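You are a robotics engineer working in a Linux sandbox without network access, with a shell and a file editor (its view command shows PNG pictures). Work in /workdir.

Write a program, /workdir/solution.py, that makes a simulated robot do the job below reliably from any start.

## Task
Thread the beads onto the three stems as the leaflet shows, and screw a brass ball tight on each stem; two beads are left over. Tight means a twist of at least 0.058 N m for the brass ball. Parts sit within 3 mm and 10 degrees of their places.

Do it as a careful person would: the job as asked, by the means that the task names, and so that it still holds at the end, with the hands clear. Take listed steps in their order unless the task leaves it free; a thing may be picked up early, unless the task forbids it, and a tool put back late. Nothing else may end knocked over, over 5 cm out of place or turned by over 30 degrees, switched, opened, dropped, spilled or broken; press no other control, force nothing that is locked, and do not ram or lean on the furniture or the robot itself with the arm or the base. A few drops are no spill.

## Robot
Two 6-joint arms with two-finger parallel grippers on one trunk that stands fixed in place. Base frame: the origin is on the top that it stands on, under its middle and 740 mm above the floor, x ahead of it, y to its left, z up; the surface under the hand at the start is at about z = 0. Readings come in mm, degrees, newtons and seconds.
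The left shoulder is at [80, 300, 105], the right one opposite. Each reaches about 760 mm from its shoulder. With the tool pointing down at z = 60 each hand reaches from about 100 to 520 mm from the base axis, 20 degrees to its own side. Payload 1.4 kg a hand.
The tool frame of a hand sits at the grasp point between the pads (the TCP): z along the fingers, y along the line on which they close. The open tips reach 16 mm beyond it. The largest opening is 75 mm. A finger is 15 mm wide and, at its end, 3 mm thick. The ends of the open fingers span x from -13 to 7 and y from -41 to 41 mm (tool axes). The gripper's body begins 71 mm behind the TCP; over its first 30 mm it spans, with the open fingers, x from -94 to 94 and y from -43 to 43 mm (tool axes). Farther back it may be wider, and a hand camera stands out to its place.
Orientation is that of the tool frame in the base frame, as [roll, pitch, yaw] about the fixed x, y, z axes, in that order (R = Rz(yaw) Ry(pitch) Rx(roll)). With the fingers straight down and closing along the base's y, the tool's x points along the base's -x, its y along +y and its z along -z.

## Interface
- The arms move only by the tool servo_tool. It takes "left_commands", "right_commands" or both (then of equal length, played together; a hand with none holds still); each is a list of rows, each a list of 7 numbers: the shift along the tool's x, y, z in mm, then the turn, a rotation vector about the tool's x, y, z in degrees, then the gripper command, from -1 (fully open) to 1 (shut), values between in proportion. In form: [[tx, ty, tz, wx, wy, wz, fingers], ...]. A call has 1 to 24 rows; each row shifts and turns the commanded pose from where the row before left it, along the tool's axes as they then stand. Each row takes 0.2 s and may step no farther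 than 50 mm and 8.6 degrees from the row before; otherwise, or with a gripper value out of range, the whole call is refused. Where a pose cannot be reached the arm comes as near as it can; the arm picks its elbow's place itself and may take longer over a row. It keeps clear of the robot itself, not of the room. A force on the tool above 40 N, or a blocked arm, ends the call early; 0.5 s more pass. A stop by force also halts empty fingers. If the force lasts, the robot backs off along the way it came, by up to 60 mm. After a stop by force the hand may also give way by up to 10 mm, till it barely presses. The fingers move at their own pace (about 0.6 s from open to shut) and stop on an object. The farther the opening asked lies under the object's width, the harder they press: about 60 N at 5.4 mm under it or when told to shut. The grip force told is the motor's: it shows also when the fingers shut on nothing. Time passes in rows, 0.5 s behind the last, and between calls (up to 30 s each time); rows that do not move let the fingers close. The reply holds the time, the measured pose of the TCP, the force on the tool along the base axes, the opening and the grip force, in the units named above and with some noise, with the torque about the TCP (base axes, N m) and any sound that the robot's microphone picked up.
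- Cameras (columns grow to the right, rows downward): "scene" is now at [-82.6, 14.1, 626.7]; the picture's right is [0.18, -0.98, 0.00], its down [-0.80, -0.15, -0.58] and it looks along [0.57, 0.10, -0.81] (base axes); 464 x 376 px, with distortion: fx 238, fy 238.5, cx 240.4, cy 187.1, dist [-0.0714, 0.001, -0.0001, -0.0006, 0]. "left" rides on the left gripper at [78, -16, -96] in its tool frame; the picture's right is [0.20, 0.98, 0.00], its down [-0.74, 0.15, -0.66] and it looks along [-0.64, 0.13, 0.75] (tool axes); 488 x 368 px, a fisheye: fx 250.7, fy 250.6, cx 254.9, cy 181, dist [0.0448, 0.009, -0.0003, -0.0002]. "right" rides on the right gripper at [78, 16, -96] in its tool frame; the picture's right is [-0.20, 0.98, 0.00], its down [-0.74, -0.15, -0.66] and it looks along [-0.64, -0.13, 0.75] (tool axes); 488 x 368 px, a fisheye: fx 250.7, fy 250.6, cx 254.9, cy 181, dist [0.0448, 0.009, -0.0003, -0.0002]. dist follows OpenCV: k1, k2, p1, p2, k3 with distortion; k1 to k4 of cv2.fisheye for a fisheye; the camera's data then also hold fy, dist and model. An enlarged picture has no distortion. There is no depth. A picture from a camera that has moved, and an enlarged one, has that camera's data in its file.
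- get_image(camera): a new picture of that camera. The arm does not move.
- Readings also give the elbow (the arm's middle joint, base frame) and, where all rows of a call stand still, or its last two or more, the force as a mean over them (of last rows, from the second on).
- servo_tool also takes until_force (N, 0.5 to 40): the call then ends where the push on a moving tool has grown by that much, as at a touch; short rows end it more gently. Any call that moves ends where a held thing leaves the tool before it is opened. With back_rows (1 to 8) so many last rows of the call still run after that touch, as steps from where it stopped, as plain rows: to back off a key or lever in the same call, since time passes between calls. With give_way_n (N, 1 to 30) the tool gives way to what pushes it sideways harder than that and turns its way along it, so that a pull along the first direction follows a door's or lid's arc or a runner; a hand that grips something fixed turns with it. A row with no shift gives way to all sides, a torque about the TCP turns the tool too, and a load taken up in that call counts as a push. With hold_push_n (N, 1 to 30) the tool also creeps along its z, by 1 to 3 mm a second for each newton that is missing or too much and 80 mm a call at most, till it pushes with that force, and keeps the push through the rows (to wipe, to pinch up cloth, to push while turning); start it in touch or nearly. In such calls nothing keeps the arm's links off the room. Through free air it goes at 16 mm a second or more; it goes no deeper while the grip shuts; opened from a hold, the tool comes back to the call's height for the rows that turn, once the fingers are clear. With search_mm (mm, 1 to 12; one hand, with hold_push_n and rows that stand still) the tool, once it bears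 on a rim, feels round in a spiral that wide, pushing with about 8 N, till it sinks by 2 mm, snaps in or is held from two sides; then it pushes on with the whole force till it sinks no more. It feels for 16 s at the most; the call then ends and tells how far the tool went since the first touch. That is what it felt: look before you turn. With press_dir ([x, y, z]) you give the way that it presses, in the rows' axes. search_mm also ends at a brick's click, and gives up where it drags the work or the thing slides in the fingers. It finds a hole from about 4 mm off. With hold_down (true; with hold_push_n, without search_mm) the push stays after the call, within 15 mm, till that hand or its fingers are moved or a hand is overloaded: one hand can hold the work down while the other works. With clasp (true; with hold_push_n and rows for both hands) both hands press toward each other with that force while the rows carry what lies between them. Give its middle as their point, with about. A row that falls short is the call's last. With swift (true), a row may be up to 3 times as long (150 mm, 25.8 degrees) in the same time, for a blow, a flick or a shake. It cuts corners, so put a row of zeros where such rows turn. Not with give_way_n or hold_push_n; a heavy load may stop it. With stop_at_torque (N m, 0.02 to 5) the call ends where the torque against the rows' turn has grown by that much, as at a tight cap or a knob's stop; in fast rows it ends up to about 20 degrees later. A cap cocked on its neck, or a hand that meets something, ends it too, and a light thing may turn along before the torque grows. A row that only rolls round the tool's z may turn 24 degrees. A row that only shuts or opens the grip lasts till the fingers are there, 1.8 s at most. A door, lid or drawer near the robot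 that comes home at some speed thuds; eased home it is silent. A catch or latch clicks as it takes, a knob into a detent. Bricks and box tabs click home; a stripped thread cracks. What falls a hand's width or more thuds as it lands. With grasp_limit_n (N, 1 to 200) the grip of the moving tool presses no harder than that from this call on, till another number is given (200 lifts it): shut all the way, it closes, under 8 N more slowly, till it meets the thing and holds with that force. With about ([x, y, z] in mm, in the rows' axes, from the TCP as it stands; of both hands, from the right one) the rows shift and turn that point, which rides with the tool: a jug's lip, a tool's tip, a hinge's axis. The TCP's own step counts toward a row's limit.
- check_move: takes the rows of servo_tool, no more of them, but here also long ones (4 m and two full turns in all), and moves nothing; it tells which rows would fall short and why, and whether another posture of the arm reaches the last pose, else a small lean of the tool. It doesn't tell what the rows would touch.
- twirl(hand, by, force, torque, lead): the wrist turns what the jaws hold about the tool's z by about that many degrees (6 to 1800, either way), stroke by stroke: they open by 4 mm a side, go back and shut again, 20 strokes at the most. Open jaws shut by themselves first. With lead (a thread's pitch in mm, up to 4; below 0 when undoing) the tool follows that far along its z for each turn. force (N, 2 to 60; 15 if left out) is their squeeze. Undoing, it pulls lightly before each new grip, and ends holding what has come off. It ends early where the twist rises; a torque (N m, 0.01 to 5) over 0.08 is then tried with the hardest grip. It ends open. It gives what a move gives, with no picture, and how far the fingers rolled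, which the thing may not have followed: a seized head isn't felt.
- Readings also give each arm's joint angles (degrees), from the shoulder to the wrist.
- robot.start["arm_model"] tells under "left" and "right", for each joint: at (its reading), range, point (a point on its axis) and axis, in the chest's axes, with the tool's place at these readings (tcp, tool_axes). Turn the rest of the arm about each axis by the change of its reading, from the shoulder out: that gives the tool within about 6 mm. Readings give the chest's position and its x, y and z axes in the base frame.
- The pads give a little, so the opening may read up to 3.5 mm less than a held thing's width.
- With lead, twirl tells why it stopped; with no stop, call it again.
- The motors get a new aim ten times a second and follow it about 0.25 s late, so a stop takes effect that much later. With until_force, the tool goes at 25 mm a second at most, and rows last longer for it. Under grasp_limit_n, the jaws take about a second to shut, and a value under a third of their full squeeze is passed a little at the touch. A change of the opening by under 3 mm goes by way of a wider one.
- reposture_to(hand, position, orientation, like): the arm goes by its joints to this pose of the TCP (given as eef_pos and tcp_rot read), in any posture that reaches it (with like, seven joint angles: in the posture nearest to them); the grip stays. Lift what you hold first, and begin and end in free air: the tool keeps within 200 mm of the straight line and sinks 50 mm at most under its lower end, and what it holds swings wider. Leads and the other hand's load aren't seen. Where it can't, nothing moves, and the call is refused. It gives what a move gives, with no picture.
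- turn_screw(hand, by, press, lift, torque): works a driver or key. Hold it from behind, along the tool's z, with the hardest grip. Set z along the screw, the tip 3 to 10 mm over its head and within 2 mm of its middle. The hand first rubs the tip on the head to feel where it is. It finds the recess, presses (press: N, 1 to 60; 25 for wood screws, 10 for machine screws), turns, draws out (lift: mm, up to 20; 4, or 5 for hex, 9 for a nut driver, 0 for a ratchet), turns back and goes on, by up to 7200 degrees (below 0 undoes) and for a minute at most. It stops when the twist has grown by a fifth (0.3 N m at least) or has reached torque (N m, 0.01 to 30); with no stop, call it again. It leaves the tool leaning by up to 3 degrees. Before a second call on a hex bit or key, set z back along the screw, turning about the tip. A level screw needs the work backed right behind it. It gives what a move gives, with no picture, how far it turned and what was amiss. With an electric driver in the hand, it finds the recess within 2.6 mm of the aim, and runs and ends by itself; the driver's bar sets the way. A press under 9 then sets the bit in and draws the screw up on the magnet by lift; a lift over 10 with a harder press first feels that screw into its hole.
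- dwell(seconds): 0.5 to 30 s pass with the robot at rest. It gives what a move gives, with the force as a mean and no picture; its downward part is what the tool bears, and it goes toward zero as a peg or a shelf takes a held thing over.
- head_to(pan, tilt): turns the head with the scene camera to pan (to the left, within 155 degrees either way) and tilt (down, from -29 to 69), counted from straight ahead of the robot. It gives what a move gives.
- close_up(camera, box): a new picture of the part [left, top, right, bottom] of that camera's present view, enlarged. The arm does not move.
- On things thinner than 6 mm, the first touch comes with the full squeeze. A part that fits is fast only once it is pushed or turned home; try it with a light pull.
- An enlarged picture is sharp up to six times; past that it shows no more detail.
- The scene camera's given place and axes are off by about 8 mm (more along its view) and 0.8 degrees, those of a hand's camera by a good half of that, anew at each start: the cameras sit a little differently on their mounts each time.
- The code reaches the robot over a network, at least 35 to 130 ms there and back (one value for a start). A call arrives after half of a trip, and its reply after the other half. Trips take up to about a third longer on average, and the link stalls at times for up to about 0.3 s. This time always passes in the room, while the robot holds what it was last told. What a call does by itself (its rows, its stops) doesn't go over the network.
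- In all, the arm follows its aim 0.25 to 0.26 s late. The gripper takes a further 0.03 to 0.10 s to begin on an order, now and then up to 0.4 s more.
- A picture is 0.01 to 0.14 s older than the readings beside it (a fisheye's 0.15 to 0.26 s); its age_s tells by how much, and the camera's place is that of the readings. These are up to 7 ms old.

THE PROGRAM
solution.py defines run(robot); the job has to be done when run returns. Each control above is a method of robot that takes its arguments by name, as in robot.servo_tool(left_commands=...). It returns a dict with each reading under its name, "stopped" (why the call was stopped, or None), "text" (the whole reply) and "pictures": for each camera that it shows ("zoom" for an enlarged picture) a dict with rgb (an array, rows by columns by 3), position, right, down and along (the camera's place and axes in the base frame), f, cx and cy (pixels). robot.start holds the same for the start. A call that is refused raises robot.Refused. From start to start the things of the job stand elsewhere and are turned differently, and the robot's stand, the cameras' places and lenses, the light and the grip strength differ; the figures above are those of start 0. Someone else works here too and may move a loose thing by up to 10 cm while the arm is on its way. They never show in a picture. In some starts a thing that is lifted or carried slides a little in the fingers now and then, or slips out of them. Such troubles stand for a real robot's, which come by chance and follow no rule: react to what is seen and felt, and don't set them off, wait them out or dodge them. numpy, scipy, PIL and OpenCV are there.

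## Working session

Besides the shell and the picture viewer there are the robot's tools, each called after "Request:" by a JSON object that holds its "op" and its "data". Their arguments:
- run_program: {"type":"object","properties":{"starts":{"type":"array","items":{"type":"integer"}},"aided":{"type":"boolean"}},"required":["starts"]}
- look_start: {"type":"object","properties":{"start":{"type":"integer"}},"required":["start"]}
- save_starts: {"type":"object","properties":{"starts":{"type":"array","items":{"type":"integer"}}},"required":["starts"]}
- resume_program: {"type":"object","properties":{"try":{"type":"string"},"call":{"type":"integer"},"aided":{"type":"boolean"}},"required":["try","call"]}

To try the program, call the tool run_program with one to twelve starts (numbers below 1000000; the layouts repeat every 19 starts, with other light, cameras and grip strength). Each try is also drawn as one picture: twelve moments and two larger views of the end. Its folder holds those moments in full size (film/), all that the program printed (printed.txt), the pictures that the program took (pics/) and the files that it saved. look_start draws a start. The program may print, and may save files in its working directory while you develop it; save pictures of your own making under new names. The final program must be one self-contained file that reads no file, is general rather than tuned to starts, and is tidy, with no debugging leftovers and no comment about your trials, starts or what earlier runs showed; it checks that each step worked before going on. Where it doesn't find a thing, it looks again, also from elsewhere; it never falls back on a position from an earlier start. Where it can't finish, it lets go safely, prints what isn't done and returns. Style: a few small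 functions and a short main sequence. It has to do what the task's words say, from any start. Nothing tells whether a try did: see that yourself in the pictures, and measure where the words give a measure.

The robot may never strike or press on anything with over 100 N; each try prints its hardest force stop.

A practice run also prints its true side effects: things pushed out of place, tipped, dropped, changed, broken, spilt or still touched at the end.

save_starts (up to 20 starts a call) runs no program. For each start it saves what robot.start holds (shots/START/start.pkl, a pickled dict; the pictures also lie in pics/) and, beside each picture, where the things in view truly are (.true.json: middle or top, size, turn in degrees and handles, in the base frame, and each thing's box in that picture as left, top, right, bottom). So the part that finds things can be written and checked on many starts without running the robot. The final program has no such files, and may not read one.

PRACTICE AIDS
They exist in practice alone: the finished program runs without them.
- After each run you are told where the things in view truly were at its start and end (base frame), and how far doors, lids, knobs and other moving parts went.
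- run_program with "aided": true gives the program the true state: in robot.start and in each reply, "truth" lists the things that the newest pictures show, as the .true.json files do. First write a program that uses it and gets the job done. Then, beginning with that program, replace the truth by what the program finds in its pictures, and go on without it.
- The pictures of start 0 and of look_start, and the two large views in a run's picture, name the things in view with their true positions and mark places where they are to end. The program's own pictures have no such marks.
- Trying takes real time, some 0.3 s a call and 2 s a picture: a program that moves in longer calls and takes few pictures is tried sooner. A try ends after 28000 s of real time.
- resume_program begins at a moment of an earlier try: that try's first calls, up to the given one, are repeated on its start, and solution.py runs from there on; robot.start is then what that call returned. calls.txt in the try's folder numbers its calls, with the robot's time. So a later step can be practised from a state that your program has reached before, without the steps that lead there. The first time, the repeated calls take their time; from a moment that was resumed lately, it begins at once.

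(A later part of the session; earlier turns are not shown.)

Request:
{"op": "run_program", "data": {"starts": [0], "aided": true}}

```text
start 0: the program ran to its end; ended at 1 s after 9 calls; force stops 0; side effects: none; picture: runs/003_start0/film.png
truly, at the start (base frame, mm): orange disc bead middle [255.0, 145.0, 18.0], turned -90.0 degrees; teal round bead middle [179.0, -167.0, 9.0], turned 103.0 degrees; yellow barrel bead middle [449.0, -285.0, 25.0], turned 148.0 degrees; white round bead middle [398.0, -245.0, 21.0], turned -123.0 degrees; red double-cone bead middle [294.0, 108.0, 22.0], turned -169.0 degrees; blue barrel bead middle [308.0, -180.0, 25.0], turned -90.0 degrees; white cube bead middle [312.0, 286.0, 8.0], turned 131.0 degrees; red round bead middle [231.0, 204.0, 21.0], turned -177.0 degrees; teal barrel bead middle [225.0, -233.0, 25.0], turned 24.0 degrees; yellow double-cone bead middle [394.0, 156.0, 22.0], turned 9.0 degrees; teal disc bead middle [343.0, -275.0, 18.0], turned -115.0 degrees; blue cube bead middle [335.0, 176.0, 20.0], turned -101.0 degrees; yellow round bead middle [278.0, -237.0, 21.0], turned 23.0 degrees; white disc bead middle [361.0, -180.0, 18.0], turned -90.0 degrees; orange round bead middle [363.0, 241.0, 21.0], turned -86.0 degrees; brass ball middle [188.0, -47.0, 13.0], turned 0.0 degrees
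truly, at the end (base frame, mm): orange disc bead middle [255.0, 145.0, 18.0], turned -90.0 degrees; teal round bead middle [179.0, -167.0, 9.0], turned 103.0 degrees; yellow barrel bead middle [449.0, -285.0, 25.0], turned 148.0 degrees; white round bead middle [398.0, -245.0, 21.0], turned -123.0 degrees; red double-cone bead middle [294.0, 108.0, 22.0], turned -169.0 degrees; blue barrel bead middle [308.0, -180.0, 25.0], turned -90.0 degrees; white cube bead middle [312.0, 286.0, 8.0], turned 131.0 degrees; red round bead middle [231.0, 204.0, 21.0], turned -177.0 degrees; teal barrel bead middle [225.0, -233.0, 25.0], turned 24.0 degrees; yellow double-cone bead middle [394.0, 156.0, 22.0], turned 9.0 degrees; teal disc bead middle [343.0, -275.0, 18.0], turned -115.0 degrees; blue cube bead middle [335.0, 176.0, 20.0], turned -101.0 degrees; yellow round bead middle [278.0, -237.0, 21.0], turned 23.0 degrees; white disc bead middle [361.0, -180.0, 18.0], turned -90.0 degrees; orange round bead middle [363.0, 241.0, 21.0], turned -86.0 degrees; brass ball middle [188.0, -47.0, 13.0], turned 0.0 degrees
9 , -0.9839,  0.    ]), 'down': array([-0.8012, -0.1457, -0.5803]), 'along': array([ 0.571 ,  0.1039, -0.8144]), 'f': 1535.8, 'cx': 34.9, 'cy': 844.2, 'age_s': 0.04, 'rgb': (380, 464, 3)}}
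6.45 times; it has an f, cx and cy of its own
{'zoom': {'position': array([-82.6,  14.1, 626.7]), 'right': array([ 0.179 , -0.9839,  0.    ]), 'down': array([-0.8012, -0.1457, -0.5803]), 'along': array([ 0.571 ,  0.1039, -0.8144]), 'f': 1195.2, 'cx': -302.7, 'cy': 695.9, 'age_s': 0.044, 'rgb': (380, 464, 3)}}
5.02 times; it has an f, cx and cy of its own
{'zoom': {'position': array([-82.6,  14.1, 626.7]), 'right': array([ 0.179 , -0.9839,  0.    ]), 'down': array([-0.8012, -0.1457, -0.5803]), 'along': array([ 0.571 ,  0.1039, -0.8144]), 'f': 1359.2, 'cx': 59.5, 'cy': 548.2, 'age_s': 0.014, 'rgb': (380, 464, 3)}}
5.71 times; it has an f, cx and cy of its own
{'zoom': {'position': array([-82.6,  14.1, 626.7]), 'right': array([ 0.179 , -0.9839,  0.    ]), 'down': array([-0.8012, -0.1457, -0.5803]), 'along': array([ 0.571 ,  0.1039, -0.8144]), 'f': 1220.4, 'cx': -307.6, 'cy': 478.2, 'age_s': 0.017, 'rgb': (380, 464, 3)}}
5.13 times; it has an f, cx and cy of its own
{'zoom': {'position': array([-82.6,  14.1, 626.7]), 'right': array([ 0.179 , -0.9839,  0.    ]), 'down': array([-0.8012, -0.1457, -0.5803]), 'along': array([ 0.571 ,  0.1039, -0.8144]), 'f': 999.0, 'cx': 318.5, 'cy': 198.9, 'age_s': 0.02, 'rgb': (380, 464, 3)}}
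4.20 times; it has an f, cx and cy of its own
{'zoom': {'position': array([-82.6,  14.1, 626.7]), 'right': array([ 0.179 , -0.9839,  0.    ]), 'down': array([-0.8012, -0.1457, -0.5803]), 'along': array([ 0.571 ,  0.1039, -0.8144]), 'f': 893.9, 'cx': 61.6, 'cy': 140.6, 'age_s': 0.024, 'rgb': (380, 464, 3)}}
3.76 times; it has an f, cx and cy of its own
{'zoom': {'position': array([-82.6,  14.1, 626.7]), 'right': array([ 0.179 , -0.9839,  0.    ]), 'down': array([-0.8012, -0.1457, -0.5803]), 'along': array([ 0.571 ,  0.1039, -0.8144]), 'f': 827.4, 'cx': -162.7, 'cy': 97.3, 'age_s': 0.027, 'rgb': (380, 464, 3)}}
3.48 times; it has an f, cx and cy of its own
{'zoom': {'position': array([-82.6,  14.1, 626.7]), 'right': array([ 0.179 , -0.9839,  0.    ]), 'down': array([-0.8012, -0.1457, -0.5803]), 'along': array([ 0.571 ,  0.1039, -0.8144]), 'f': 442.3, 'cx': 152.2, 'cy': 164.5, 'age_s': 0.04, 'rgb': (380, 464, 3)}}
1.86 times; it has an f, cx and cy of its own
dict_keys(['stopped', 'text', '1.86 times; it has an f, cx and cy of its own', 'truth', 'pictures'])
```

```bash
cd /workdir; ls runs/003_start0 runs/003_start0/*; cat runs/003_start0/calls.txt; cat > mont.py <<'E'
import sys,cv2,numpy as np
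def mont(files,out,cols=3,scale=1.0):
    ims=[cv2.imread(f) if isinstance(f,str) else f for f in files]
    if scale!=1: ims=[cv2.resize(i,None,fx=scale,fy=scale,interpolation=cv2.INTER_CUBIC if scale>1 else cv2.INTER_AREA) for i in ims]
    h=max(i.shape[0] for i in ims);w=max(i.shape[1] for i in ims)
    rows=(len(ims)+cols-1)//cols
    M=np.zeros((rows*h,cols*w,3),np.uint8)
    for k,i in enumerate(ims):
        M[k//cols*h:k//cols*h+i.shape[0],k%cols*w:k%cols*w+i.shape[1]]=i
        if isinstance(files[k],str): cv2.putText(M,files[k].split('/')[-1][:-4],(k%cols*w+3,k//cols*h+14),0,0.45,(255,0,255),1)
    cv2.imwrite(out,M)
if __name__=='__main__':
    mont(sys.argv[4:],sys.argv[1],int(sys.argv[2]),float(sys.argv[3]))
E
mkdir -p v; python3 mont.py v/a.png 3 1.3 runs/003_start0/pics/*zoom*.png
```

```text
runs/003_start0/calls.txt
runs/003_start0/film.png
runs/003_start0/printed.txt
runs/003_start0/solution.py

runs/003_start0:
calls.txt
film
film.png
pics
printed.txt
solution.py

runs/003_start0/film:
00_0s.png
01_0s.png
02_0s.png
03_0s.png
04_0s.png
05_0s.png
06_1s.png
07_1s.png
08_1s.png
09_1s.png
10_1s.png
11_1s.png

runs/003_start0/pics:
000_left.json
000_left.png
000_right.json
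000_right.png
000_scene.json
000_scene.png
001_zoom.json
001_zoom.png
002_zoom.json
002_zoom.png
003_zoom.json
003_zoom.png
004_zoom.json
004_zoom.png
005_zoom.json
005_zoom.png
006_zoom.json
006_zoom.png
007_zoom.json
007_zoom.png
008_zoom.json
008_zoom.png
009_zoom.json
009_zoom.png
1 0.1 s close_up
2 0.1 s close_up
3 0.2 s close_up
4 0.3 s close_up
5 0.3 s close_up
6 0.4 s close_up
7 0.5 s close_up
8 0.6 s close_up
9 0.6 s close_up
```

View /workdir/v/a.png

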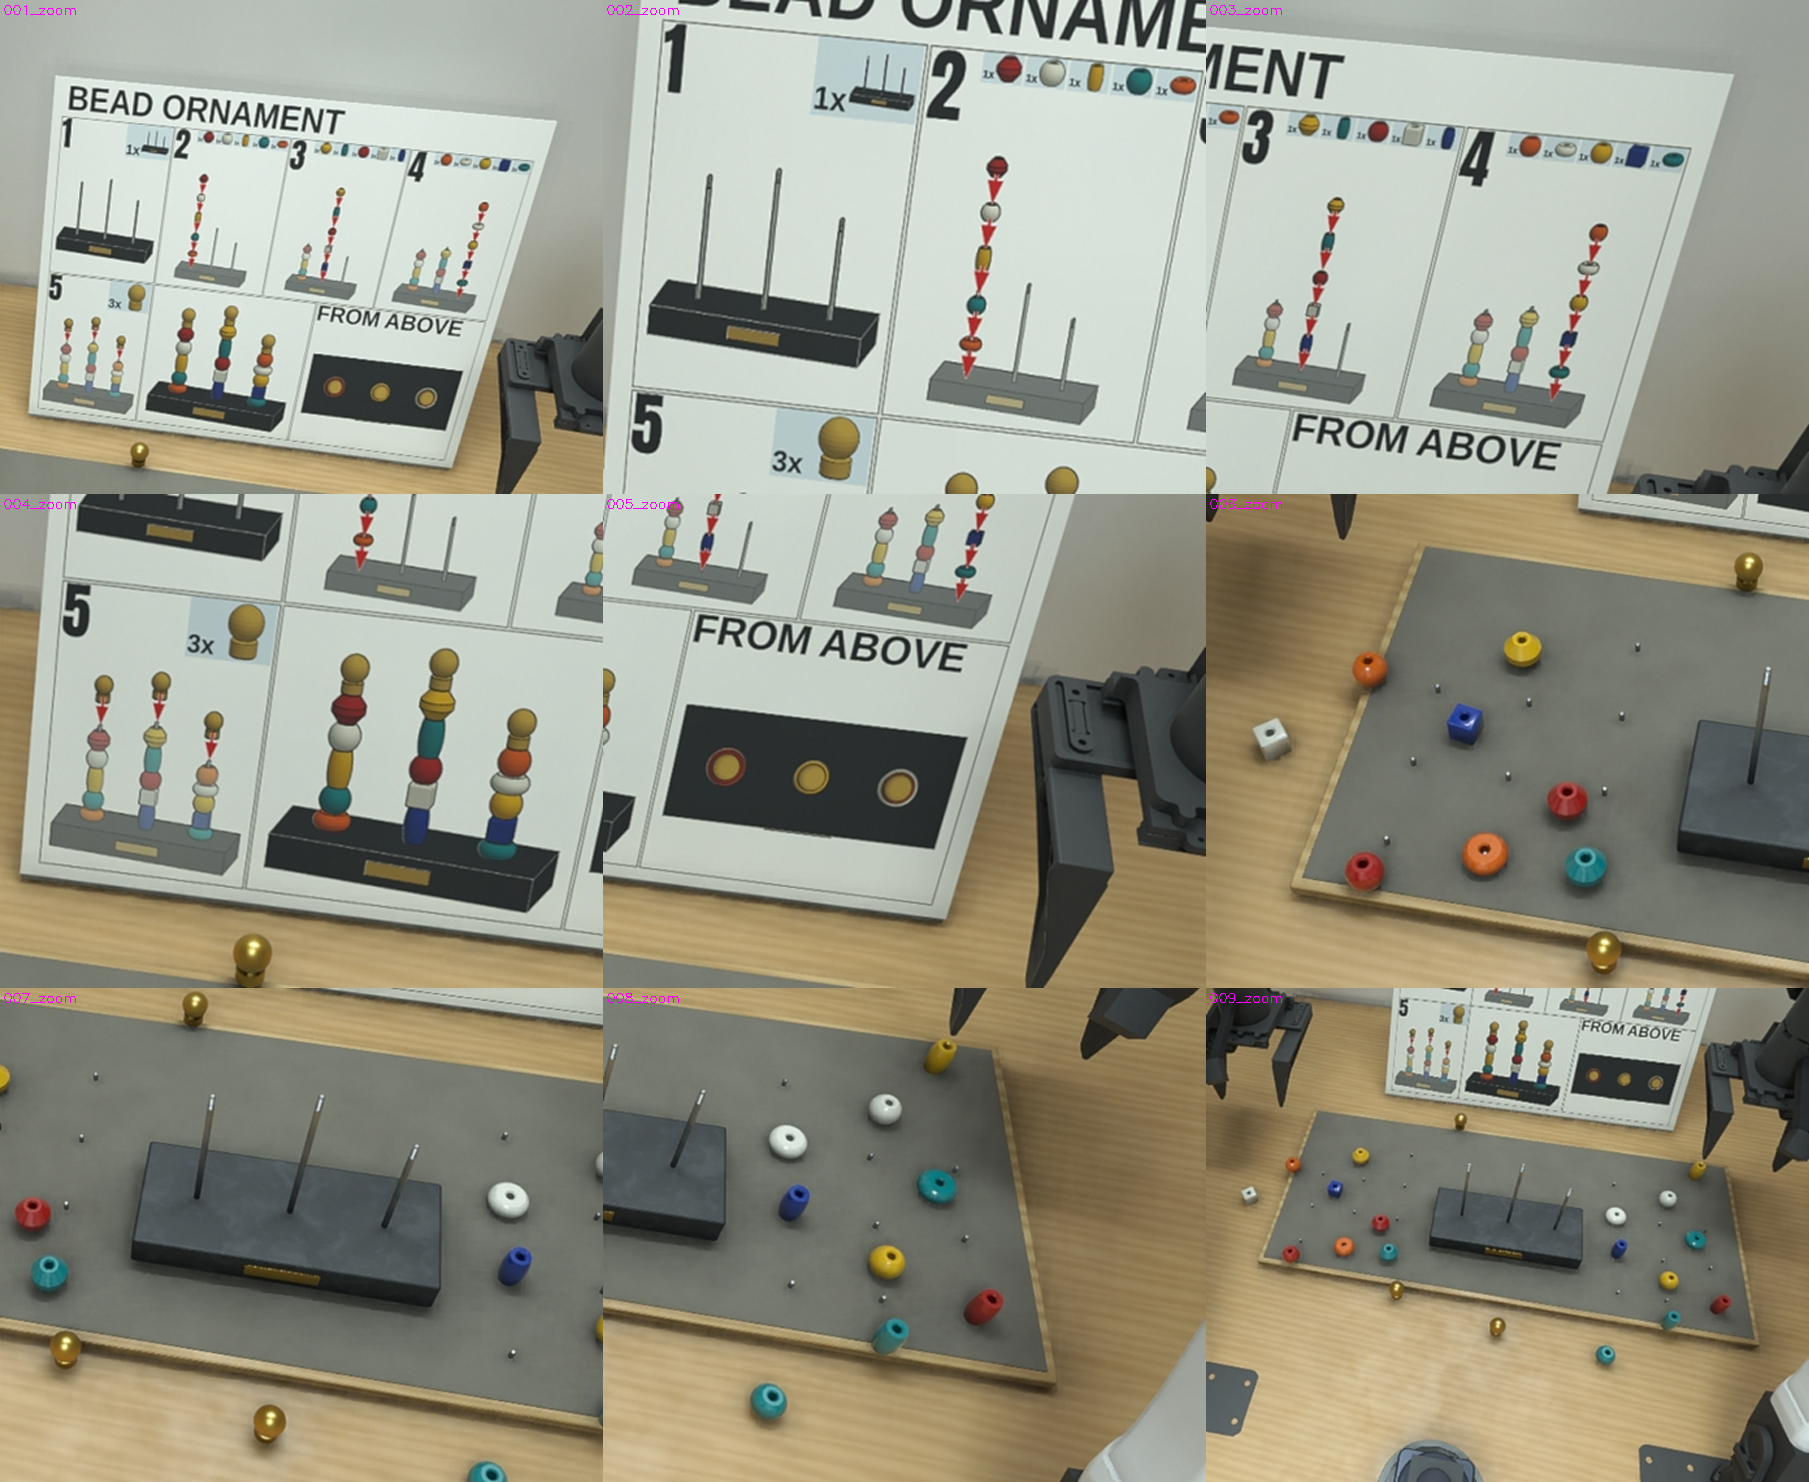

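View /workdir/runs/003_start0/film.png

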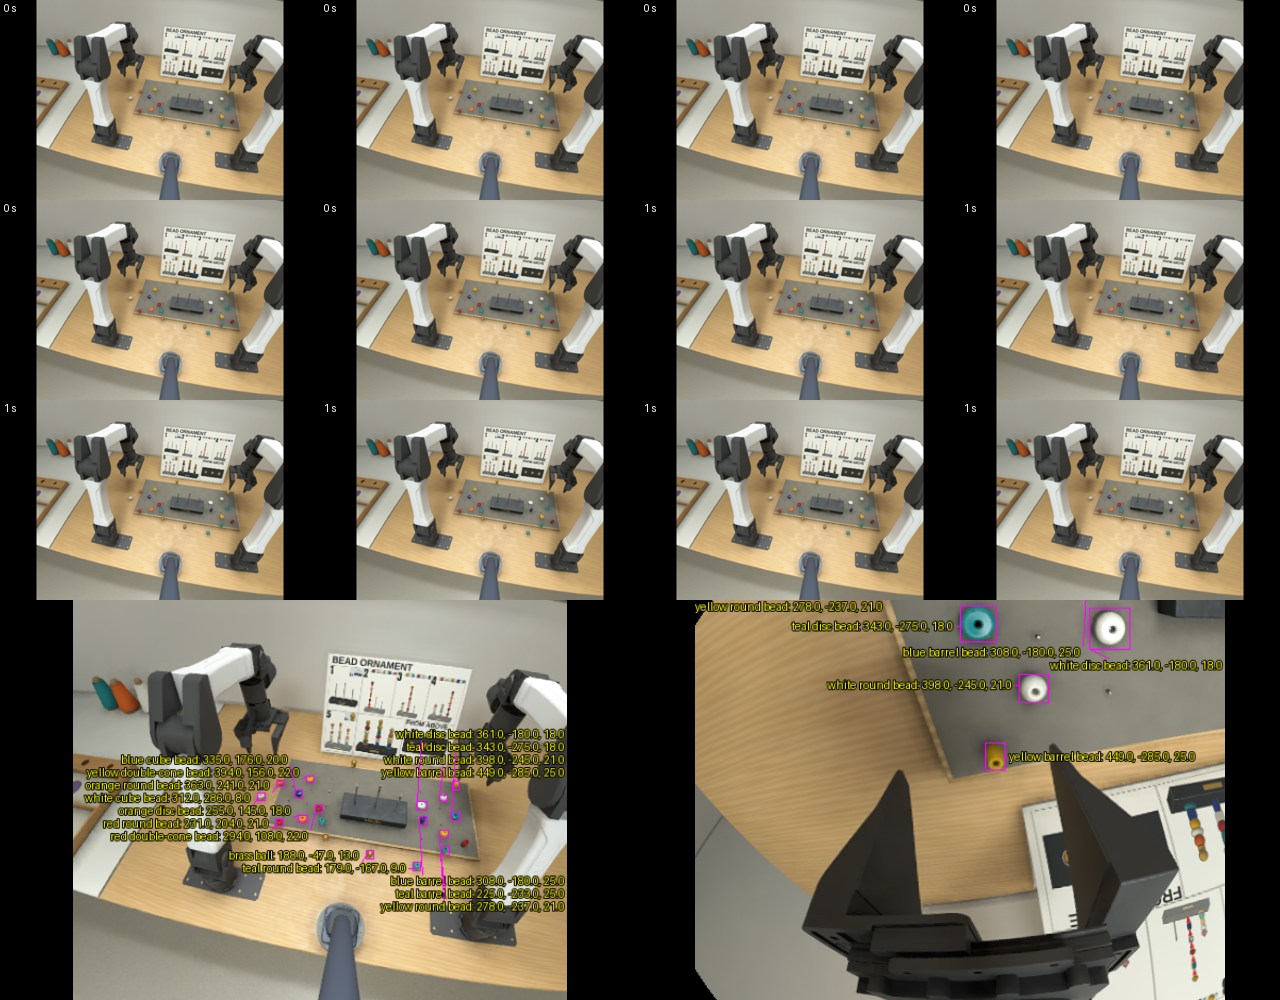

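```bash
cd /workdir; cat > solution.py <<'E'
import numpy as np, cv2, pickle
def proj(p,X):
    d=np.asarray(X,float)-p['position']
    x,y,z=d@p['right'],d@p['down'],d@p['along']
    x/=z;y/=z;r=x*x+y*y;k=p['dist'];s=1+k[0]*r+k[1]*r*r
    return np.array([p['cx']+p['f']*x*s,p['cy']+p['fy']*y*s])
def run(robot):
    p=robot.start['pictures']['scene']
    T={t['name']:t for t in robot.start['truth']} if isinstance(robot.start['truth'],list) else None
    print(type(robot.start['truth']), len(robot.start['truth']))
    c=np.mean([t['centre'] for t in T.values()],axis=0)
    for X,w in (([c[0]+230,c[1]+0,130],95),([c[0],c[1],0],130)):
        u=proj(p,X)
        box=[max(0,u[0]-w),max(0,u[1]-w*.8),min(464,u[0]+w),min(376,u[1]+w*.8)]
        r=robot.close_up(camera="scene",box=[int(b) for b in box])
E
```

```text
(no output)
```

Request:
{"op": "run_program", "data": {"starts": [1,2,3,4,5,7,9,11,13,14,15,18], "aided": true}}

```text
start 1: the program ran to its end; ended at 0 s after 2 calls; force stops 0; side effects: none; picture: runs/004_start1/film.png
truly, at the start (base frame, mm): orange disc bead middle [255.0, 245.0, 18.0], turned -90.0 degrees; teal round bead middle [206.0, 8.0, 9.0], turned 123.0 degrees; yellow barrel bead middle [368.0, -184.0, 25.0], turned -73.0 degrees; white round bead middle [361.0, -135.0, 21.0], turned -90.0 degrees; red double-cone bead middle [308.0, 190.0, 22.0], turned -90.0 degrees; blue barrel bead middle [308.0, -80.0, 25.0], turned -90.0 degrees; white cube bead middle [314.0, 367.0, 8.0], turned -169.0 degrees; red round bead middle [243.0, 384.0, 9.0], turned 101.0 degrees; teal barrel bead middle [233.0, -130.0, 25.0], turned -11.0 degrees; yellow double-cone bead middle [389.0, 217.0, 22.0], turned 89.0 degrees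; teal disc bead middle [308.0, -190.0, 18.0], turned -90.0 degrees; blue cube bead middle [286.0, 283.0, 20.0], turned -142.0 degrees; yellow round bead middle [308.0, -135.0, 21.0], turned -90.0 degrees; white disc bead middle [361.0, -80.0, 18.0], turned -90.0 degrees; orange round bead middle [388.0, 378.0, 9.0], turned 18.0 degrees; brass ball middle [254.0, 8.0, 25.0], turned -6.0 degrees
truly, at the end (base frame, mm): orange disc bead middle [255.0, 245.0, 18.0], turned -90.0 degrees; teal round bead middle [206.0, 8.0, 9.0], turned 123.0 degrees; yellow barrel bead middle [368.0, -184.0, 25.0], turned -73.0 degrees; white round bead middle [361.0, -135.0, 21.0], turned -90.0 degrees; red double-cone bead middle [308.0, 190.0, 22.0], turned -90.0 degrees; blue barrel bead middle [308.0, -80.0, 25.0], turned -90.0 degrees; white cube bead middle [314.0, 367.0, 8.0], turned -169.0 degrees; red round bead middle [243.0, 384.0, 9.0], turned 101.0 degrees; teal barrel bead middle [233.0, -130.0, 25.0], turned -11.0 degrees; yellow double-cone bead middle [389.0, 217.0, 22.0], turned 89.0 degrees; teal disc bead middle [308.0, -190.0, 18.0], turned -90.0 degrees; blue cube bead middle [286.0, 283.0, 20.0], turned -142.0 degrees; yellow round bead middle [308.0, -135.0, 21.0], turned -90.0 degrees; white disc bead middle [361.0, -80.0, 18.0], turned -90.0 degrees; orange round bead middle [388.0, 378.0, 9.0], turned 18.0 degrees; brass ball middle [254.0, 8.0, 25.0], turned -6.0 degrees
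<class 'list'> 16

start 2: the program ran to its end; ended at 0 s after 2 calls; force stops 0; side effects: none; picture: runs/004_start2/film.png
truly, at the start (base frame, mm): orange disc bead middle [108.0, 131.0, 6.0], turned -117.0 degrees; teal round bead middle [260.0, -151.0, 21.0], turned 11.0 degrees; yellow barrel bead middle [468.0, -220.0, 25.0], turned 4.0 degrees; white round bead middle [430.0, -171.0, 21.0], turned 89.0 degrees; red double-cone bead middle [308.0, 140.0, 22.0], turned -90.0 degrees; blue barrel bead middle [308.0, -130.0, 25.0], turned -90.0 degrees; white cube bead middle [295.0, 318.0, 8.0], turned 126.0 degrees; red round bead middle [234.0, 335.0, 9.0], turned 114.0 degrees; teal barrel bead middle [255.0, -185.0, 25.0], turned -90.0 degrees; yellow double-cone bead middle [361.0, 195.0, 22.0], turned -90.0 degrees; teal disc bead middle [321.0, -244.0, 18.0], turned 101.0 degrees; blue cube bead middle [281.0, 222.0, 20.0], turned 146.0 degrees; yellow round bead middle [308.0, -185.0, 21.0], turned -90.0 degrees; white disc bead middle [403.0, -80.0, 18.0], turned -171.0 degrees; orange round bead middle [340.0, 253.0, 21.0], turned 36.0 degrees; brass ball middle [381.0, 80.0, 25.0], turned -104.0 degrees
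truly, at the end (base frame, mm): orange disc bead middle [108.0, 131.0, 6.0], turned -117.0 degrees; teal round bead middle [260.0, -151.0, 21.0], turned 11.0 degrees; yellow barrel bead middle [468.0, -220.0, 25.0], turned 4.0 degrees; white round bead middle [430.0, -171.0, 21.0], turned 89.0 degrees; red double-cone bead middle [308.0, 140.0, 22.0], turned -90.0 degrees; blue barrel bead middle [308.0, -130.0, 25.0], turned -90.0 degrees; white cube bead middle [295.0, 318.0, 8.0], turned 126.0 degrees; red round bead middle [234.0, 335.0, 9.0], turned 114.0 degrees; teal barrel bead middle [255.0, -185.0, 25.0], turned -90.0 degrees; yellow double-cone bead middle [361.0, 195.0, 22.0], turned -90.0 degrees; teal disc bead middle [321.0, -244.0, 18.0], turned 101.0 degrees; blue cube bead middle [281.0, 222.0, 20.0], turned 146.0 degrees; yellow round bead middle [308.0, -185.0, 21.0], turned -90.0 degrees; white disc bead middle [403.0, -80.0, 18.0], turned -171.0 degrees; orange round bead middle [340.0, 253.0, 21.0], turned 36.0 degrees; brass ball middle [381.0, 80.0, 25.0], turned -104.0 degrees
<class 'list'> 16

start 3: the program ran to its end; ended at 0 s after 2 calls; force stops 0; side effects: none; picture: runs/004_start3/film.png
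truly, at the start (base frame, mm): orange disc bead middle [212.0, 166.0, 11.0], turned 13.0 degrees; teal round bead middle [234.0, 18.0, 21.0], turned -49.0 degrees; yellow barrel bead middle [412.0, -173.0, 25.0], turned 54.0 degrees; white round bead middle [356.0, -119.0, 21.0], turned 6.0 degrees; red double-cone bead middle [315.0, 199.0, 22.0], turned -139.0 degrees; blue barrel bead middle [308.0, -80.0, 25.0], turned -90.0 degrees; white cube bead middle [272.0, 331.0, 20.0], turned 116.0 degrees; red round bead middle [176.0, 309.0, 9.0], turned 123.0 degrees; teal barrel bead middle [209.0, -127.0, 13.0], turned 110.0 degrees; yellow double-cone bead middle [402.0, 278.0, 22.0], turned 0.0 degrees; teal disc bead middle [308.0, -190.0, 18.0], turned -90.0 degrees; blue cube bead middle [308.0, 245.0, 20.0], turned -90.0 degrees; yellow round bead middle [273.0, -119.0, 21.0], turned 115.0 degrees; white disc bead middle [392.0, -14.0, 18.0], turned -41.0 degrees; orange round bead middle [396.0, 357.0, 9.0], turned 53.0 degrees; brass ball middle [446.0, 156.0, 25.0], turned -120.0 degrees
truly, at the end (base frame, mm): orange disc bead middle [212.0, 166.0, 11.0], turned 13.0 degrees; teal round bead middle [234.0, 18.0, 21.0], turned -49.0 degrees; yellow barrel bead middle [412.0, -173.0, 25.0], turned 54.0 degrees; white round bead middle [356.0, -119.0, 21.0], turned 6.0 degrees; red double-cone bead middle [315.0, 199.0, 22.0], turned -139.0 degrees; blue barrel bead middle [308.0, -80.0, 25.0], turned -90.0 degrees; white cube bead middle [272.0, 331.0, 20.0], turned 116.0 degrees; red round bead middle [176.0, 309.0, 9.0], turned 123.0 degrees; teal barrel bead middle [209.0, -127.0, 13.0], turned 110.0 degrees; yellow double-cone bead middle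 [402.0, 278.0, 22.0], turned 0.0 degrees; teal disc bead middle [308.0, -190.0, 18.0], turned -90.0 degrees; blue cube bead middle [308.0, 245.0, 20.0], turned -90.0 degrees; yellow round bead middle [273.0, -119.0, 21.0], turned 115.0 degrees; white disc bead middle [392.0, -14.0, 18.0], turned -41.0 degrees; orange round bead middle [396.0, 357.0, 9.0], turned 53.0 degrees; brass ball middle [446.0, 156.0, 25.0], turned -120.0 degrees
<class 'list'> 16

start 4: the program ran to its end; ended at 0 s after 2 calls; force stops 0; side effects: none; picture: runs/004_start4/film.png
truly, at the start (base frame, mm): orange disc bead middle [213.0, 222.0, 12.0], turned 107.0 degrees; teal round bead middle [251.0, -12.0, 21.0], turned 95.0 degrees; yellow barrel bead middle [401.0, -234.0, 25.0], turned -18.0 degrees; white round bead middle [361.0, -185.0, 21.0], turned -90.0 degrees; red double-cone bead middle [322.0, 161.0, 22.0], turned -12.0 degrees; blue barrel bead middle [324.0, -114.0, 25.0], turned 92.0 degrees; white cube bead middle [343.0, 317.0, 8.0], turned 108.0 degrees; red round bead middle [245.0, 289.0, 21.0], turned 37.0 degrees; teal barrel bead middle [255.0, -185.0, 25.0], turned -90.0 degrees; yellow double-cone bead middle [430.0, 212.0, 22.0], turned 150.0 degrees; teal disc bead middle [303.0, -224.0, 18.0], turned 12.0 degrees; blue cube bead middle [308.0, 195.0, 20.0], turned -90.0 degrees; yellow round bead middle [292.0, -163.0, 21.0], turned -127.0 degrees; white disc bead middle [457.0, -73.0, 18.0], turned -81.0 degrees; orange round bead middle [418.0, 271.0, 21.0], turned 147.0 degrees; brass ball middle [438.0, 164.0, 25.0], turned 153.0 degrees
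truly, at the end (base frame, mm): orange disc bead middle [213.0, 222.0, 12.0], turned 107.0 degrees; teal round bead middle [251.0, -12.0, 21.0], turned 95.0 degrees; yellow barrel bead middle [401.0, -234.0, 25.0], turned -18.0 degrees; white round bead middle [361.0, -185.0, 21.0], turned -90.0 degrees; red double-cone bead middle [322.0, 161.0, 22.0], turned -12.0 degrees; blue barrel bead middle [324.0, -114.0, 25.0], turned 92.0 degrees; white cube bead middle [343.0, 317.0, 8.0], turned 108.0 degrees; red round bead middle [245.0, 289.0, 21.0], turned 37.0 degrees; teal barrel bead middle [255.0, -185.0, 25.0], turned -90.0 degrees; yellow double-cone bead middle [430.0, 212.0, 22.0], turned 150.0 degrees; teal disc bead middle [303.0, -224.0, 18.0], turned 12.0 degrees; blue cube bead middle [308.0, 195.0, 20.0], turned -90.0 degrees; yellow round bead middle [292.0, -163.0, 21.0], turned -127.0 degrees; white disc bead middle [457.0, -73.0, 18.0], turned -81.0 degrees; orange round bead middle [418.0, 271.0, 21.0], turned 147.0 degrees; brass ball middle [438.0, 164.0, 25.0], turned 153.0 degrees
<class 'list'> 16

start 5: the program ran to its end; ended at 0 s after 2 calls; force stops 0; side effects: none; picture: runs/004_start5/film.png
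truly, at the start (base frame, mm): orange disc bead middle [180.0, 201.0, 18.0], turned 87.0 degrees; teal round bead middle [183.0, -147.0, 21.0], turned -6.0 degrees; yellow barrel bead middle [329.0, -287.0, 25.0], turned 38.0 degrees; white round bead middle [311.0, -235.0, 21.0], turned -90.0 degrees; red double-cone bead middle [235.0, 134.0, 22.0], turned 92.0 degrees; blue barrel bead middle [258.0, -180.0, 25.0], turned -90.0 degrees; white cube bead middle [236.0, 266.0, 8.0], turned 153.0 degrees; red round bead middle [119.0, 230.0, 9.0], turned 118.0 degrees; teal barrel bead middle [111.0, -234.0, 13.0], turned -61.0 degrees; yellow double-cone bead middle [313.0, 224.0, 22.0], turned 118.0 degrees; teal disc bead middle [261.0, -308.0, 18.0], turned -78.0 degrees; blue cube bead middle [266.0, 173.0, 20.0], turned 27.0 degrees; yellow round bead middle [271.0, -216.0, 21.0], turned 92.0 degrees; white disc bead middle [311.0, -180.0, 18.0], turned -90.0 degrees; orange round bead middle [293.0, 296.0, 9.0], turned 162.0 degrees; brass ball middle [418.0, 6.0, 25.0], turned 18.0 degrees
truly, at the end (base frame, mm): orange disc bead middle [180.0, 201.0, 18.0], turned 87.0 degrees; teal round bead middle [183.0, -147.0, 21.0], turned -6.0 degrees; yellow barrel bead middle [329.0, -287.0, 25.0], turned 38.0 degrees; white round bead middle [311.0, -235.0, 21.0], turned -90.0 degrees; red double-cone bead middle [235.0, 134.0, 22.0], turned 92.0 degrees; blue barrel bead middle [258.0, -180.0, 25.0], turned -90.0 degrees; white cube bead middle [236.0, 266.0, 8.0], turned 153.0 degrees; red round bead middle [119.0, 230.0, 9.0], turned 118.0 degrees; teal barrel bead middle [111.0, -234.0, 13.0], turned -61.0 degrees; yellow double-cone bead middle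 [313.0, 224.0, 22.0], turned 118.0 degrees; teal disc bead middle [261.0, -308.0, 18.0], turned -78.0 degrees; blue cube bead middle [266.0, 173.0, 20.0], turned 27.0 degrees; yellow round bead middle [271.0, -216.0, 21.0], turned 92.0 degrees; white disc bead middle [311.0, -180.0, 18.0], turned -90.0 degrees; orange round bead middle [293.0, 296.0, 9.0], turned 162.0 degrees; brass ball middle [418.0, 6.0, 25.0], turned 18.0 degrees
<class 'list'> 16

start 7: the program ran to its end; ended at 0 s after 2 calls; force stops 0; side effects: none; picture: runs/004_start7/film.png
truly, at the start (base frame, mm): orange disc bead middle [236.0, 208.0, 18.0], turned -31.0 degrees; teal round bead middle [234.0, -99.0, 21.0], turned 91.0 degrees; yellow barrel bead middle [430.0, -260.0, 25.0], turned -22.0 degrees; white round bead middle [386.0, -216.0, 21.0], turned 75.0 degrees; red double-cone bead middle [308.0, 140.0, 22.0], turned -90.0 degrees; blue barrel bead middle [308.0, -130.0, 25.0], turned -90.0 degrees; white cube bead middle [335.0, 311.0, 8.0], turned -1.0 degrees; red round bead middle [255.0, 250.0, 21.0], turned -90.0 degrees; teal barrel bead middle [232.0, -165.0, 25.0], turned -50.0 degrees; yellow double-cone bead middle [443.0, 193.0, 22.0], turned -96.0 degrees; teal disc bead middle [268.0, -293.0, 11.0], turned -20.0 degrees; blue cube bead middle [308.0, 195.0, 20.0], turned -90.0 degrees; yellow round bead middle [310.0, -173.0, 21.0], turned 8.0 degrees; white disc bead middle [361.0, -130.0, 18.0], turned -90.0 degrees; orange round bead middle [389.0, 228.0, 21.0], turned 158.0 degrees; brass ball middle [198.0, 89.0, 13.0], turned -178.0 degrees
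truly, at the end (base frame, mm): orange disc bead middle [236.0, 208.0, 18.0], turned -31.0 degrees; teal round bead middle [234.0, -99.0, 21.0], turned 91.0 degrees; yellow barrel bead middle [430.0, -260.0, 25.0], turned -22.0 degrees; white round bead middle [386.0, -216.0, 21.0], turned 75.0 degrees; red double-cone bead middle [308.0, 140.0, 22.0], turned -90.0 degrees; blue barrel bead middle [308.0, -130.0, 25.0], turned -90.0 degrees; white cube bead middle [335.0, 311.0, 8.0], turned -1.0 degrees; red round bead middle [255.0, 250.0, 21.0], turned -90.0 degrees; teal barrel bead middle [232.0, -165.0, 25.0], turned -50.0 degrees; yellow double-cone bead middle [443.0, 193.0, 22.0], turned -96.0 degrees; teal disc bead middle [268.0, -293.0, 11.0], turned -20.0 degrees; blue cube bead middle [308.0, 195.0, 20.0], turned -90.0 degrees; yellow round bead middle [310.0, -173.0, 21.0], turned 8.0 degrees; white disc bead middle [361.0, -130.0, 18.0], turned -90.0 degrees; orange round bead middle [389.0, 228.0, 21.0], turned 158.0 degrees; brass ball middle [198.0, 89.0, 13.0], turned -178.0 degrees
<class 'list'> 16

start 9: the program ran to its end; ended at 0 s after 2 calls; force stops 0; side effects: none; picture: runs/004_start9/film.png
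truly, at the start (base frame, mm): orange disc bead middle [244.0, 183.0, 18.0], turned 10.0 degrees; teal round bead middle [225.0, -180.0, 21.0], turned -165.0 degrees; yellow barrel bead middle [408.0, -331.0, 25.0], turned -38.0 degrees; white round bead middle [351.0, -250.0, 21.0], turned 0.0 degrees; red double-cone bead middle [332.0, 92.0, 22.0], turned -144.0 degrees; blue barrel bead middle [299.0, -202.0, 25.0], turned 10.0 degrees; white cube bead middle [308.0, 200.0, 20.0], turned -90.0 degrees; red round bead middle [283.0, 236.0, 21.0], turned 166.0 degrees; teal barrel bead middle [255.0, -235.0, 25.0], turned -90.0 degrees; yellow double-cone bead middle [411.0, 139.0, 22.0], turned 57.0 degrees; teal disc bead middle [301.0, -343.0, 11.0], turned 31.0 degrees; blue cube bead middle [308.0, 145.0, 20.0], turned -90.0 degrees; yellow round bead middle [308.0, -235.0, 21.0], turned -90.0 degrees; white disc bead middle [449.0, -173.0, 18.0], turned 114.0 degrees; orange round bead middle [429.0, 221.0, 21.0], turned 52.0 degrees; brass ball middle [242.0, 252.0, 13.0], turned 13.0 degrees
truly, at the end (base frame, mm): orange disc bead middle [244.0, 183.0, 18.0], turned 10.0 degrees; teal round bead middle [225.0, -180.0, 21.0], turned -165.0 degrees; yellow barrel bead middle [408.0, -331.0, 25.0], turned -38.0 degrees; white round bead middle [351.0, -250.0, 21.0], turned 0.0 degrees; red double-cone bead middle [332.0, 92.0, 22.0], turned -144.0 degrees; blue barrel bead middle [299.0, -202.0, 25.0], turned 10.0 degrees; white cube bead middle [308.0, 200.0, 20.0], turned -90.0 degrees; red round bead middle [283.0, 236.0, 21.0], turned 166.0 degrees; teal barrel bead middle [255.0, -235.0, 25.0], turned -90.0 degrees; yellow double-cone bead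 middle [411.0, 139.0, 22.0], turned 57.0 degrees; teal disc bead middle [301.0, -343.0, 11.0], turned 31.0 degrees; blue cube bead middle [308.0, 145.0, 20.0], turned -90.0 degrees; yellow round bead middle [308.0, -235.0, 21.0], turned -90.0 degrees; white disc bead middle [449.0, -173.0, 18.0], turned 114.0 degrees; orange round bead middle [429.0, 221.0, 21.0], turned 52.0 degrees; brass ball middle [242.0, 252.0, 13.0], turned 13.0 degrees
<class 'list'> 16

start 11: the program ran to its end; ended at 0 s after 2 calls; force stops 0; side effects: none; picture: runs/004_start11/film.png
truly, at the start (base frame, mm): orange disc bead middle [212.0, 96.0, 11.0], turned -68.0 degrees; teal round bead middle [230.0, -221.0, 21.0], turned -180.0 degrees; yellow barrel bead middle [405.0, -400.0, 8.0], turned -176.0 degrees; white round bead middle [439.0, -316.0, 21.0], turned -38.0 degrees; red double-cone bead middle [308.0, 40.0, 22.0], turned -90.0 degrees; blue barrel bead middle [308.0, -230.0, 25.0], turned -90.0 degrees; white cube bead middle [308.0, 150.0, 20.0], turned -90.0 degrees; red round bead middle [275.0, 192.0, 21.0], turned -49.0 degrees; teal barrel bead middle [255.0, -285.0, 25.0], turned -90.0 degrees; yellow double-cone bead middle [432.0, 87.0, 22.0], turned -92.0 degrees; teal disc bead middle [282.0, -398.0, 6.0], turned -75.0 degrees; blue cube bead middle [334.0, 103.0, 20.0], turned -94.0 degrees; yellow round bead middle [340.0, -291.0, 21.0], turned 156.0 degrees; white disc bead middle [420.0, -257.0, 18.0], turned 2.0 degrees; orange round bead middle [404.0, 141.0, 21.0], turned 60.0 degrees; brass ball middle [208.0, -97.0, 13.0], turned -152.0 degrees
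truly, at the end (base frame, mm): orange disc bead middle [212.0, 96.0, 11.0], turned -68.0 degrees; teal round bead middle [230.0, -221.0, 21.0], turned -180.0 degrees; yellow barrel bead middle [405.0, -400.0, 8.0], turned -176.0 degrees; white round bead middle [439.0, -316.0, 21.0], turned -38.0 degrees; red double-cone bead middle [308.0, 40.0, 22.0], turned -90.0 degrees; blue barrel bead middle [308.0, -230.0, 25.0], turned -90.0 degrees; white cube bead middle [308.0, 150.0, 20.0], turned -90.0 degrees; red round bead middle [275.0, 192.0, 21.0], turned -49.0 degrees; teal barrel bead middle [255.0, -285.0, 25.0], turned -90.0 degrees; yellow double-cone bead middle [432.0, 87.0, 22.0], turned -92.0 degrees; teal disc bead middle [282.0, -398.0, 6.0], turned -75.0 degrees; blue cube bead middle [334.0, 103.0, 20.0], turned -94.0 degrees; yellow round bead middle [340.0, -291.0, 21.0], turned 156.0 degrees; white disc bead middle [420.0, -257.0, 18.0], turned 2.0 degrees; orange round bead middle [404.0, 141.0, 21.0], turned 60.0 degrees; brass ball middle [208.0, -97.0, 13.0], turned -152.0 degrees
<class 'list'> 16

start 13: the program ran to its end; ended at 0 s after 2 calls; force stops 0; side effects: none; picture: runs/004_start13/film.png
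truly, at the start (base frame, mm): orange disc bead middle [200.0, 213.0, 6.0], turned 22.0 degrees; teal round bead middle [255.0, -80.0, 21.0], turned -90.0 degrees; yellow barrel bead middle [428.0, -261.0, 13.0], turned -18.0 degrees; white round bead middle [449.0, -162.0, 21.0], turned 50.0 degrees; red double-cone bead middle [308.0, 190.0, 22.0], turned -90.0 degrees; blue barrel bead middle [308.0, -80.0, 25.0], turned -90.0 degrees; white cube bead middle [308.0, 300.0, 20.0], turned -90.0 degrees; red round bead middle [158.0, 267.0, 9.0], turned 168.0 degrees; teal barrel bead middle [225.0, -149.0, 25.0], turned 159.0 degrees; yellow double-cone bead middle [361.0, 245.0, 22.0], turned -90.0 degrees; teal disc bead middle [384.0, -318.0, 6.0], turned -20.0 degrees; blue cube bead middle [308.0, 245.0, 20.0], turned -90.0 degrees; yellow round bead middle [308.0, -135.0, 21.0], turned -90.0 degrees; white disc bead middle [376.0, -71.0, 18.0], turned -62.0 degrees; orange round bead middle [361.0, 300.0, 21.0], turned -90.0 degrees; brass ball middle [257.0, 356.0, 13.0], turned -33.0 degrees
truly, at the end (base frame, mm): orange disc bead middle [200.0, 213.0, 6.0], turned 22.0 degrees; teal round bead middle [255.0, -80.0, 21.0], turned -90.0 degrees; yellow barrel bead middle [428.0, -261.0, 13.0], turned -18.0 degrees; white round bead middle [449.0, -162.0, 21.0], turned 50.0 degrees; red double-cone bead middle [308.0, 190.0, 22.0], turned -90.0 degrees; blue barrel bead middle [308.0, -80.0, 25.0], turned -90.0 degrees; white cube bead middle [308.0, 300.0, 20.0], turned -90.0 degrees; red round bead middle [158.0, 267.0, 9.0], turned 168.0 degrees; teal barrel bead middle [225.0, -149.0, 25.0], turned 159.0 degrees; yellow double-cone bead middle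 [361.0, 245.0, 22.0], turned -90.0 degrees; teal disc bead middle [384.0, -318.0, 6.0], turned -20.0 degrees; blue cube bead middle [308.0, 245.0, 20.0], turned -90.0 degrees; yellow round bead middle [308.0, -135.0, 21.0], turned -90.0 degrees; white disc bead middle [376.0, -71.0, 18.0], turned -62.0 degrees; orange round bead middle [361.0, 300.0, 21.0], turned -90.0 degrees; brass ball middle [257.0, 356.0, 13.0], turned -33.0 degrees
<class 'list'> 16

start 14: the program ran to its end; ended at 0 s after 2 calls; force stops 0; side effects: none; picture: runs/004_start14/film.png
truly, at the start (base frame, mm): orange disc bead middle [255.0, 45.0, 18.0], turned -90.0 degrees; teal round bead middle [189.0, -291.0, 10.0], turned 136.0 degrees; yellow barrel bead middle [410.0, -443.0, 13.0], turned -121.0 degrees; white round bead middle [416.0, -344.0, 21.0], turned -3.0 degrees; red double-cone bead middle [308.0, -10.0, 22.0], turned -90.0 degrees; blue barrel bead middle [308.0, -280.0, 25.0], turned -90.0 degrees; white cube bead middle [308.0, 100.0, 20.0], turned -90.0 degrees; red round bead middle [255.0, 100.0, 21.0], turned -90.0 degrees; teal barrel bead middle [194.0, -342.0, 8.0], turned 87.0 degrees; yellow double-cone bead middle [468.0, 48.0, 22.0], turned 130.0 degrees; teal disc bead middle [272.0, -430.0, 18.0], turned -106.0 degrees; blue cube bead middle [308.0, 45.0, 20.0], turned -90.0 degrees; yellow round bead middle [308.0, -335.0, 21.0], turned -90.0 degrees; white disc bead middle [416.0, -256.0, 18.0], turned -166.0 degrees; orange round bead middle [346.0, 218.0, 9.0], turned 25.0 degrees; brass ball middle [393.0, 95.0, 25.0], turned 18.0 degrees
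truly, at the end (base frame, mm): orange disc bead middle [255.0, 45.0, 18.0], turned -90.0 degrees; teal round bead middle [189.0, -291.0, 10.0], turned 136.0 degrees; yellow barrel bead middle [410.0, -443.0, 13.0], turned -121.0 degrees; white round bead middle [416.0, -344.0, 21.0], turned -3.0 degrees; red double-cone bead middle [308.0, -10.0, 22.0], turned -90.0 degrees; blue barrel bead middle [308.0, -280.0, 25.0], turned -90.0 degrees; white cube bead middle [308.0, 100.0, 20.0], turned -90.0 degrees; red round bead middle [255.0, 100.0, 21.0], turned -90.0 degrees; teal barrel bead middle [194.0, -342.0, 8.0], turned 87.0 degrees; yellow double-cone bead middle [468.0, 48.0, 22.0], turned 130.0 degrees; teal disc bead middle [272.0, -430.0, 18.0], turned -106.0 degrees; blue cube bead middle [308.0, 45.0, 20.0], turned -90.0 degrees; yellow round bead middle [308.0, -335.0, 21.0], turned -90.0 degrees; white disc bead middle [416.0, -256.0, 18.0], turned -166.0 degrees; orange round bead middle [346.0, 218.0, 9.0], turned 25.0 degrees; brass ball middle [393.0, 95.0, 25.0], turned 18.0 degrees
<class 'list'> 16

start 15: the program ran to its end; ended at 0 s after 2 calls; force stops 0; side effects: none; picture: runs/004_start15/film.png
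truly, at the start (base frame, mm): orange disc bead middle [133.0, 218.0, 6.0], turned 96.0 degrees; teal round bead middle [175.0, -112.0, 21.0], turned 20.0 degrees; yellow barrel bead middle [368.0, -250.0, 25.0], turned 55.0 degrees; white round bead middle [334.0, -186.0, 21.0], turned 165.0 degrees; red double-cone bead middle [247.0, 149.0, 22.0], turned 138.0 degrees; blue barrel bead middle [301.0, -136.0, 25.0], turned 141.0 degrees; white cube bead middle [277.0, 307.0, 8.0], turned -112.0 degrees; red round bead middle [177.0, 276.0, 21.0], turned -8.0 degrees; teal barrel bead middle [132.0, -167.0, 13.0], turned -20.0 degrees; yellow double-cone bead middle [392.0, 231.0, 22.0], turned -37.0 degrees; teal disc bead middle [258.0, -240.0, 18.0], turned -90.0 degrees; blue cube bead middle [258.0, 195.0, 20.0], turned -90.0 degrees; yellow round bead middle [258.0, -185.0, 21.0], turned -90.0 degrees; white disc bead middle [381.0, -71.0, 18.0], turned 86.0 degrees; orange round bead middle [353.0, 321.0, 9.0], turned 142.0 degrees; brass ball middle [144.0, -38.0, 13.0], turned 77.0 degrees
truly, at the end (base frame, mm): orange disc bead middle [133.0, 218.0, 6.0], turned 96.0 degrees; teal round bead middle [175.0, -112.0, 21.0], turned 20.0 degrees; yellow barrel bead middle [368.0, -250.0, 25.0], turned 55.0 degrees; white round bead middle [334.0, -186.0, 21.0], turned 165.0 degrees; red double-cone bead middle [247.0, 149.0, 22.0], turned 138.0 degrees; blue barrel bead middle [301.0, -136.0, 25.0], turned 141.0 degrees; white cube bead middle [277.0, 307.0, 8.0], turned -112.0 degrees; red round bead middle [177.0, 276.0, 21.0], turned -8.0 degrees; teal barrel bead middle [132.0, -167.0, 13.0], turned -20.0 degrees; yellow double-cone bead middle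 [392.0, 231.0, 22.0], turned -37.0 degrees; teal disc bead middle [258.0, -240.0, 18.0], turned -90.0 degrees; blue cube bead middle [258.0, 195.0, 20.0], turned -90.0 degrees; yellow round bead middle [258.0, -185.0, 21.0], turned -90.0 degrees; white disc bead middle [381.0, -71.0, 18.0], turned 86.0 degrees; orange round bead middle [353.0, 321.0, 9.0], turned 142.0 degrees; brass ball middle [144.0, -38.0, 13.0], turned 77.0 degrees
<class 'list'> 16

start 18: the program ran to its end; ended at 0 s after 2 calls; force stops 0; side effects: none; picture: runs/004_start18/film.png
truly, at the start (base frame, mm): orange disc bead middle [179.0, 219.0, 18.0], turned -167.0 degrees; teal round bead middle [205.0, -130.0, 21.0], turned -90.0 degrees; yellow barrel bead middle [399.0, -268.0, 25.0], turned -117.0 degrees; white round bead middle [429.0, -199.0, 21.0], turned -111.0 degrees; red double-cone bead middle [258.0, 140.0, 22.0], turned -90.0 degrees; blue barrel bead middle [258.0, -130.0, 25.0], turned -90.0 degrees; white cube bead middle [285.0, 279.0, 20.0], turned 38.0 degrees; red round bead middle [140.0, 276.0, 9.0], turned 125.0 degrees; teal barrel bead middle [205.0, -185.0, 25.0], turned -90.0 degrees; yellow double-cone bead middle [311.0, 195.0, 22.0], turned -90.0 degrees; teal disc bead middle [258.0, -240.0, 18.0], turned -90.0 degrees; blue cube bead middle [234.0, 246.0, 20.0], turned 5.0 degrees; yellow round bead middle [258.0, -185.0, 21.0], turned -90.0 degrees; white disc bead middle [350.0, -109.0, 18.0], turned -93.0 degrees; orange round bead middle [345.0, 262.0, 21.0], turned -90.0 degrees; brass ball middle [422.0, -78.0, 25.0], turned -136.0 degrees
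truly, at the end (base frame, mm): orange disc bead middle [179.0, 219.0, 18.0], turned -167.0 degrees; teal round bead middle [205.0, -130.0, 21.0], turned -90.0 degrees; yellow barrel bead middle [399.0, -268.0, 25.0], turned -117.0 degrees; white round bead middle [429.0, -199.0, 21.0], turned -111.0 degrees; red double-cone bead middle [258.0, 140.0, 22.0], turned -90.0 degrees; blue barrel bead middle [258.0, -130.0, 25.0], turned -90.0 degrees; white cube bead middle [285.0, 279.0, 20.0], turned 38.0 degrees; red round bead middle [140.0, 276.0, 9.0], turned 125.0 degrees; teal barrel bead middle [205.0, -185.0, 25.0], turned -90.0 degrees; yellow double-cone bead middle [311.0, 195.0, 22.0], turned -90.0 degrees; teal disc bead middle [258.0, -240.0, 18.0], turned -90.0 degrees; blue cube bead middle [234.0, 246.0, 20.0], turned 5.0 degrees; yellow round bead middle [258.0, -185.0, 21.0], turned -90.0 degrees; white disc bead middle [350.0, -109.0, 18.0], turned -93.0 degrees; orange round bead middle [345.0, 262.0, 21.0], turned -90.0 degrees; brass ball middle [422.0, -78.0, 25.0], turned -136.0 degrees
<class 'list'> 16
```

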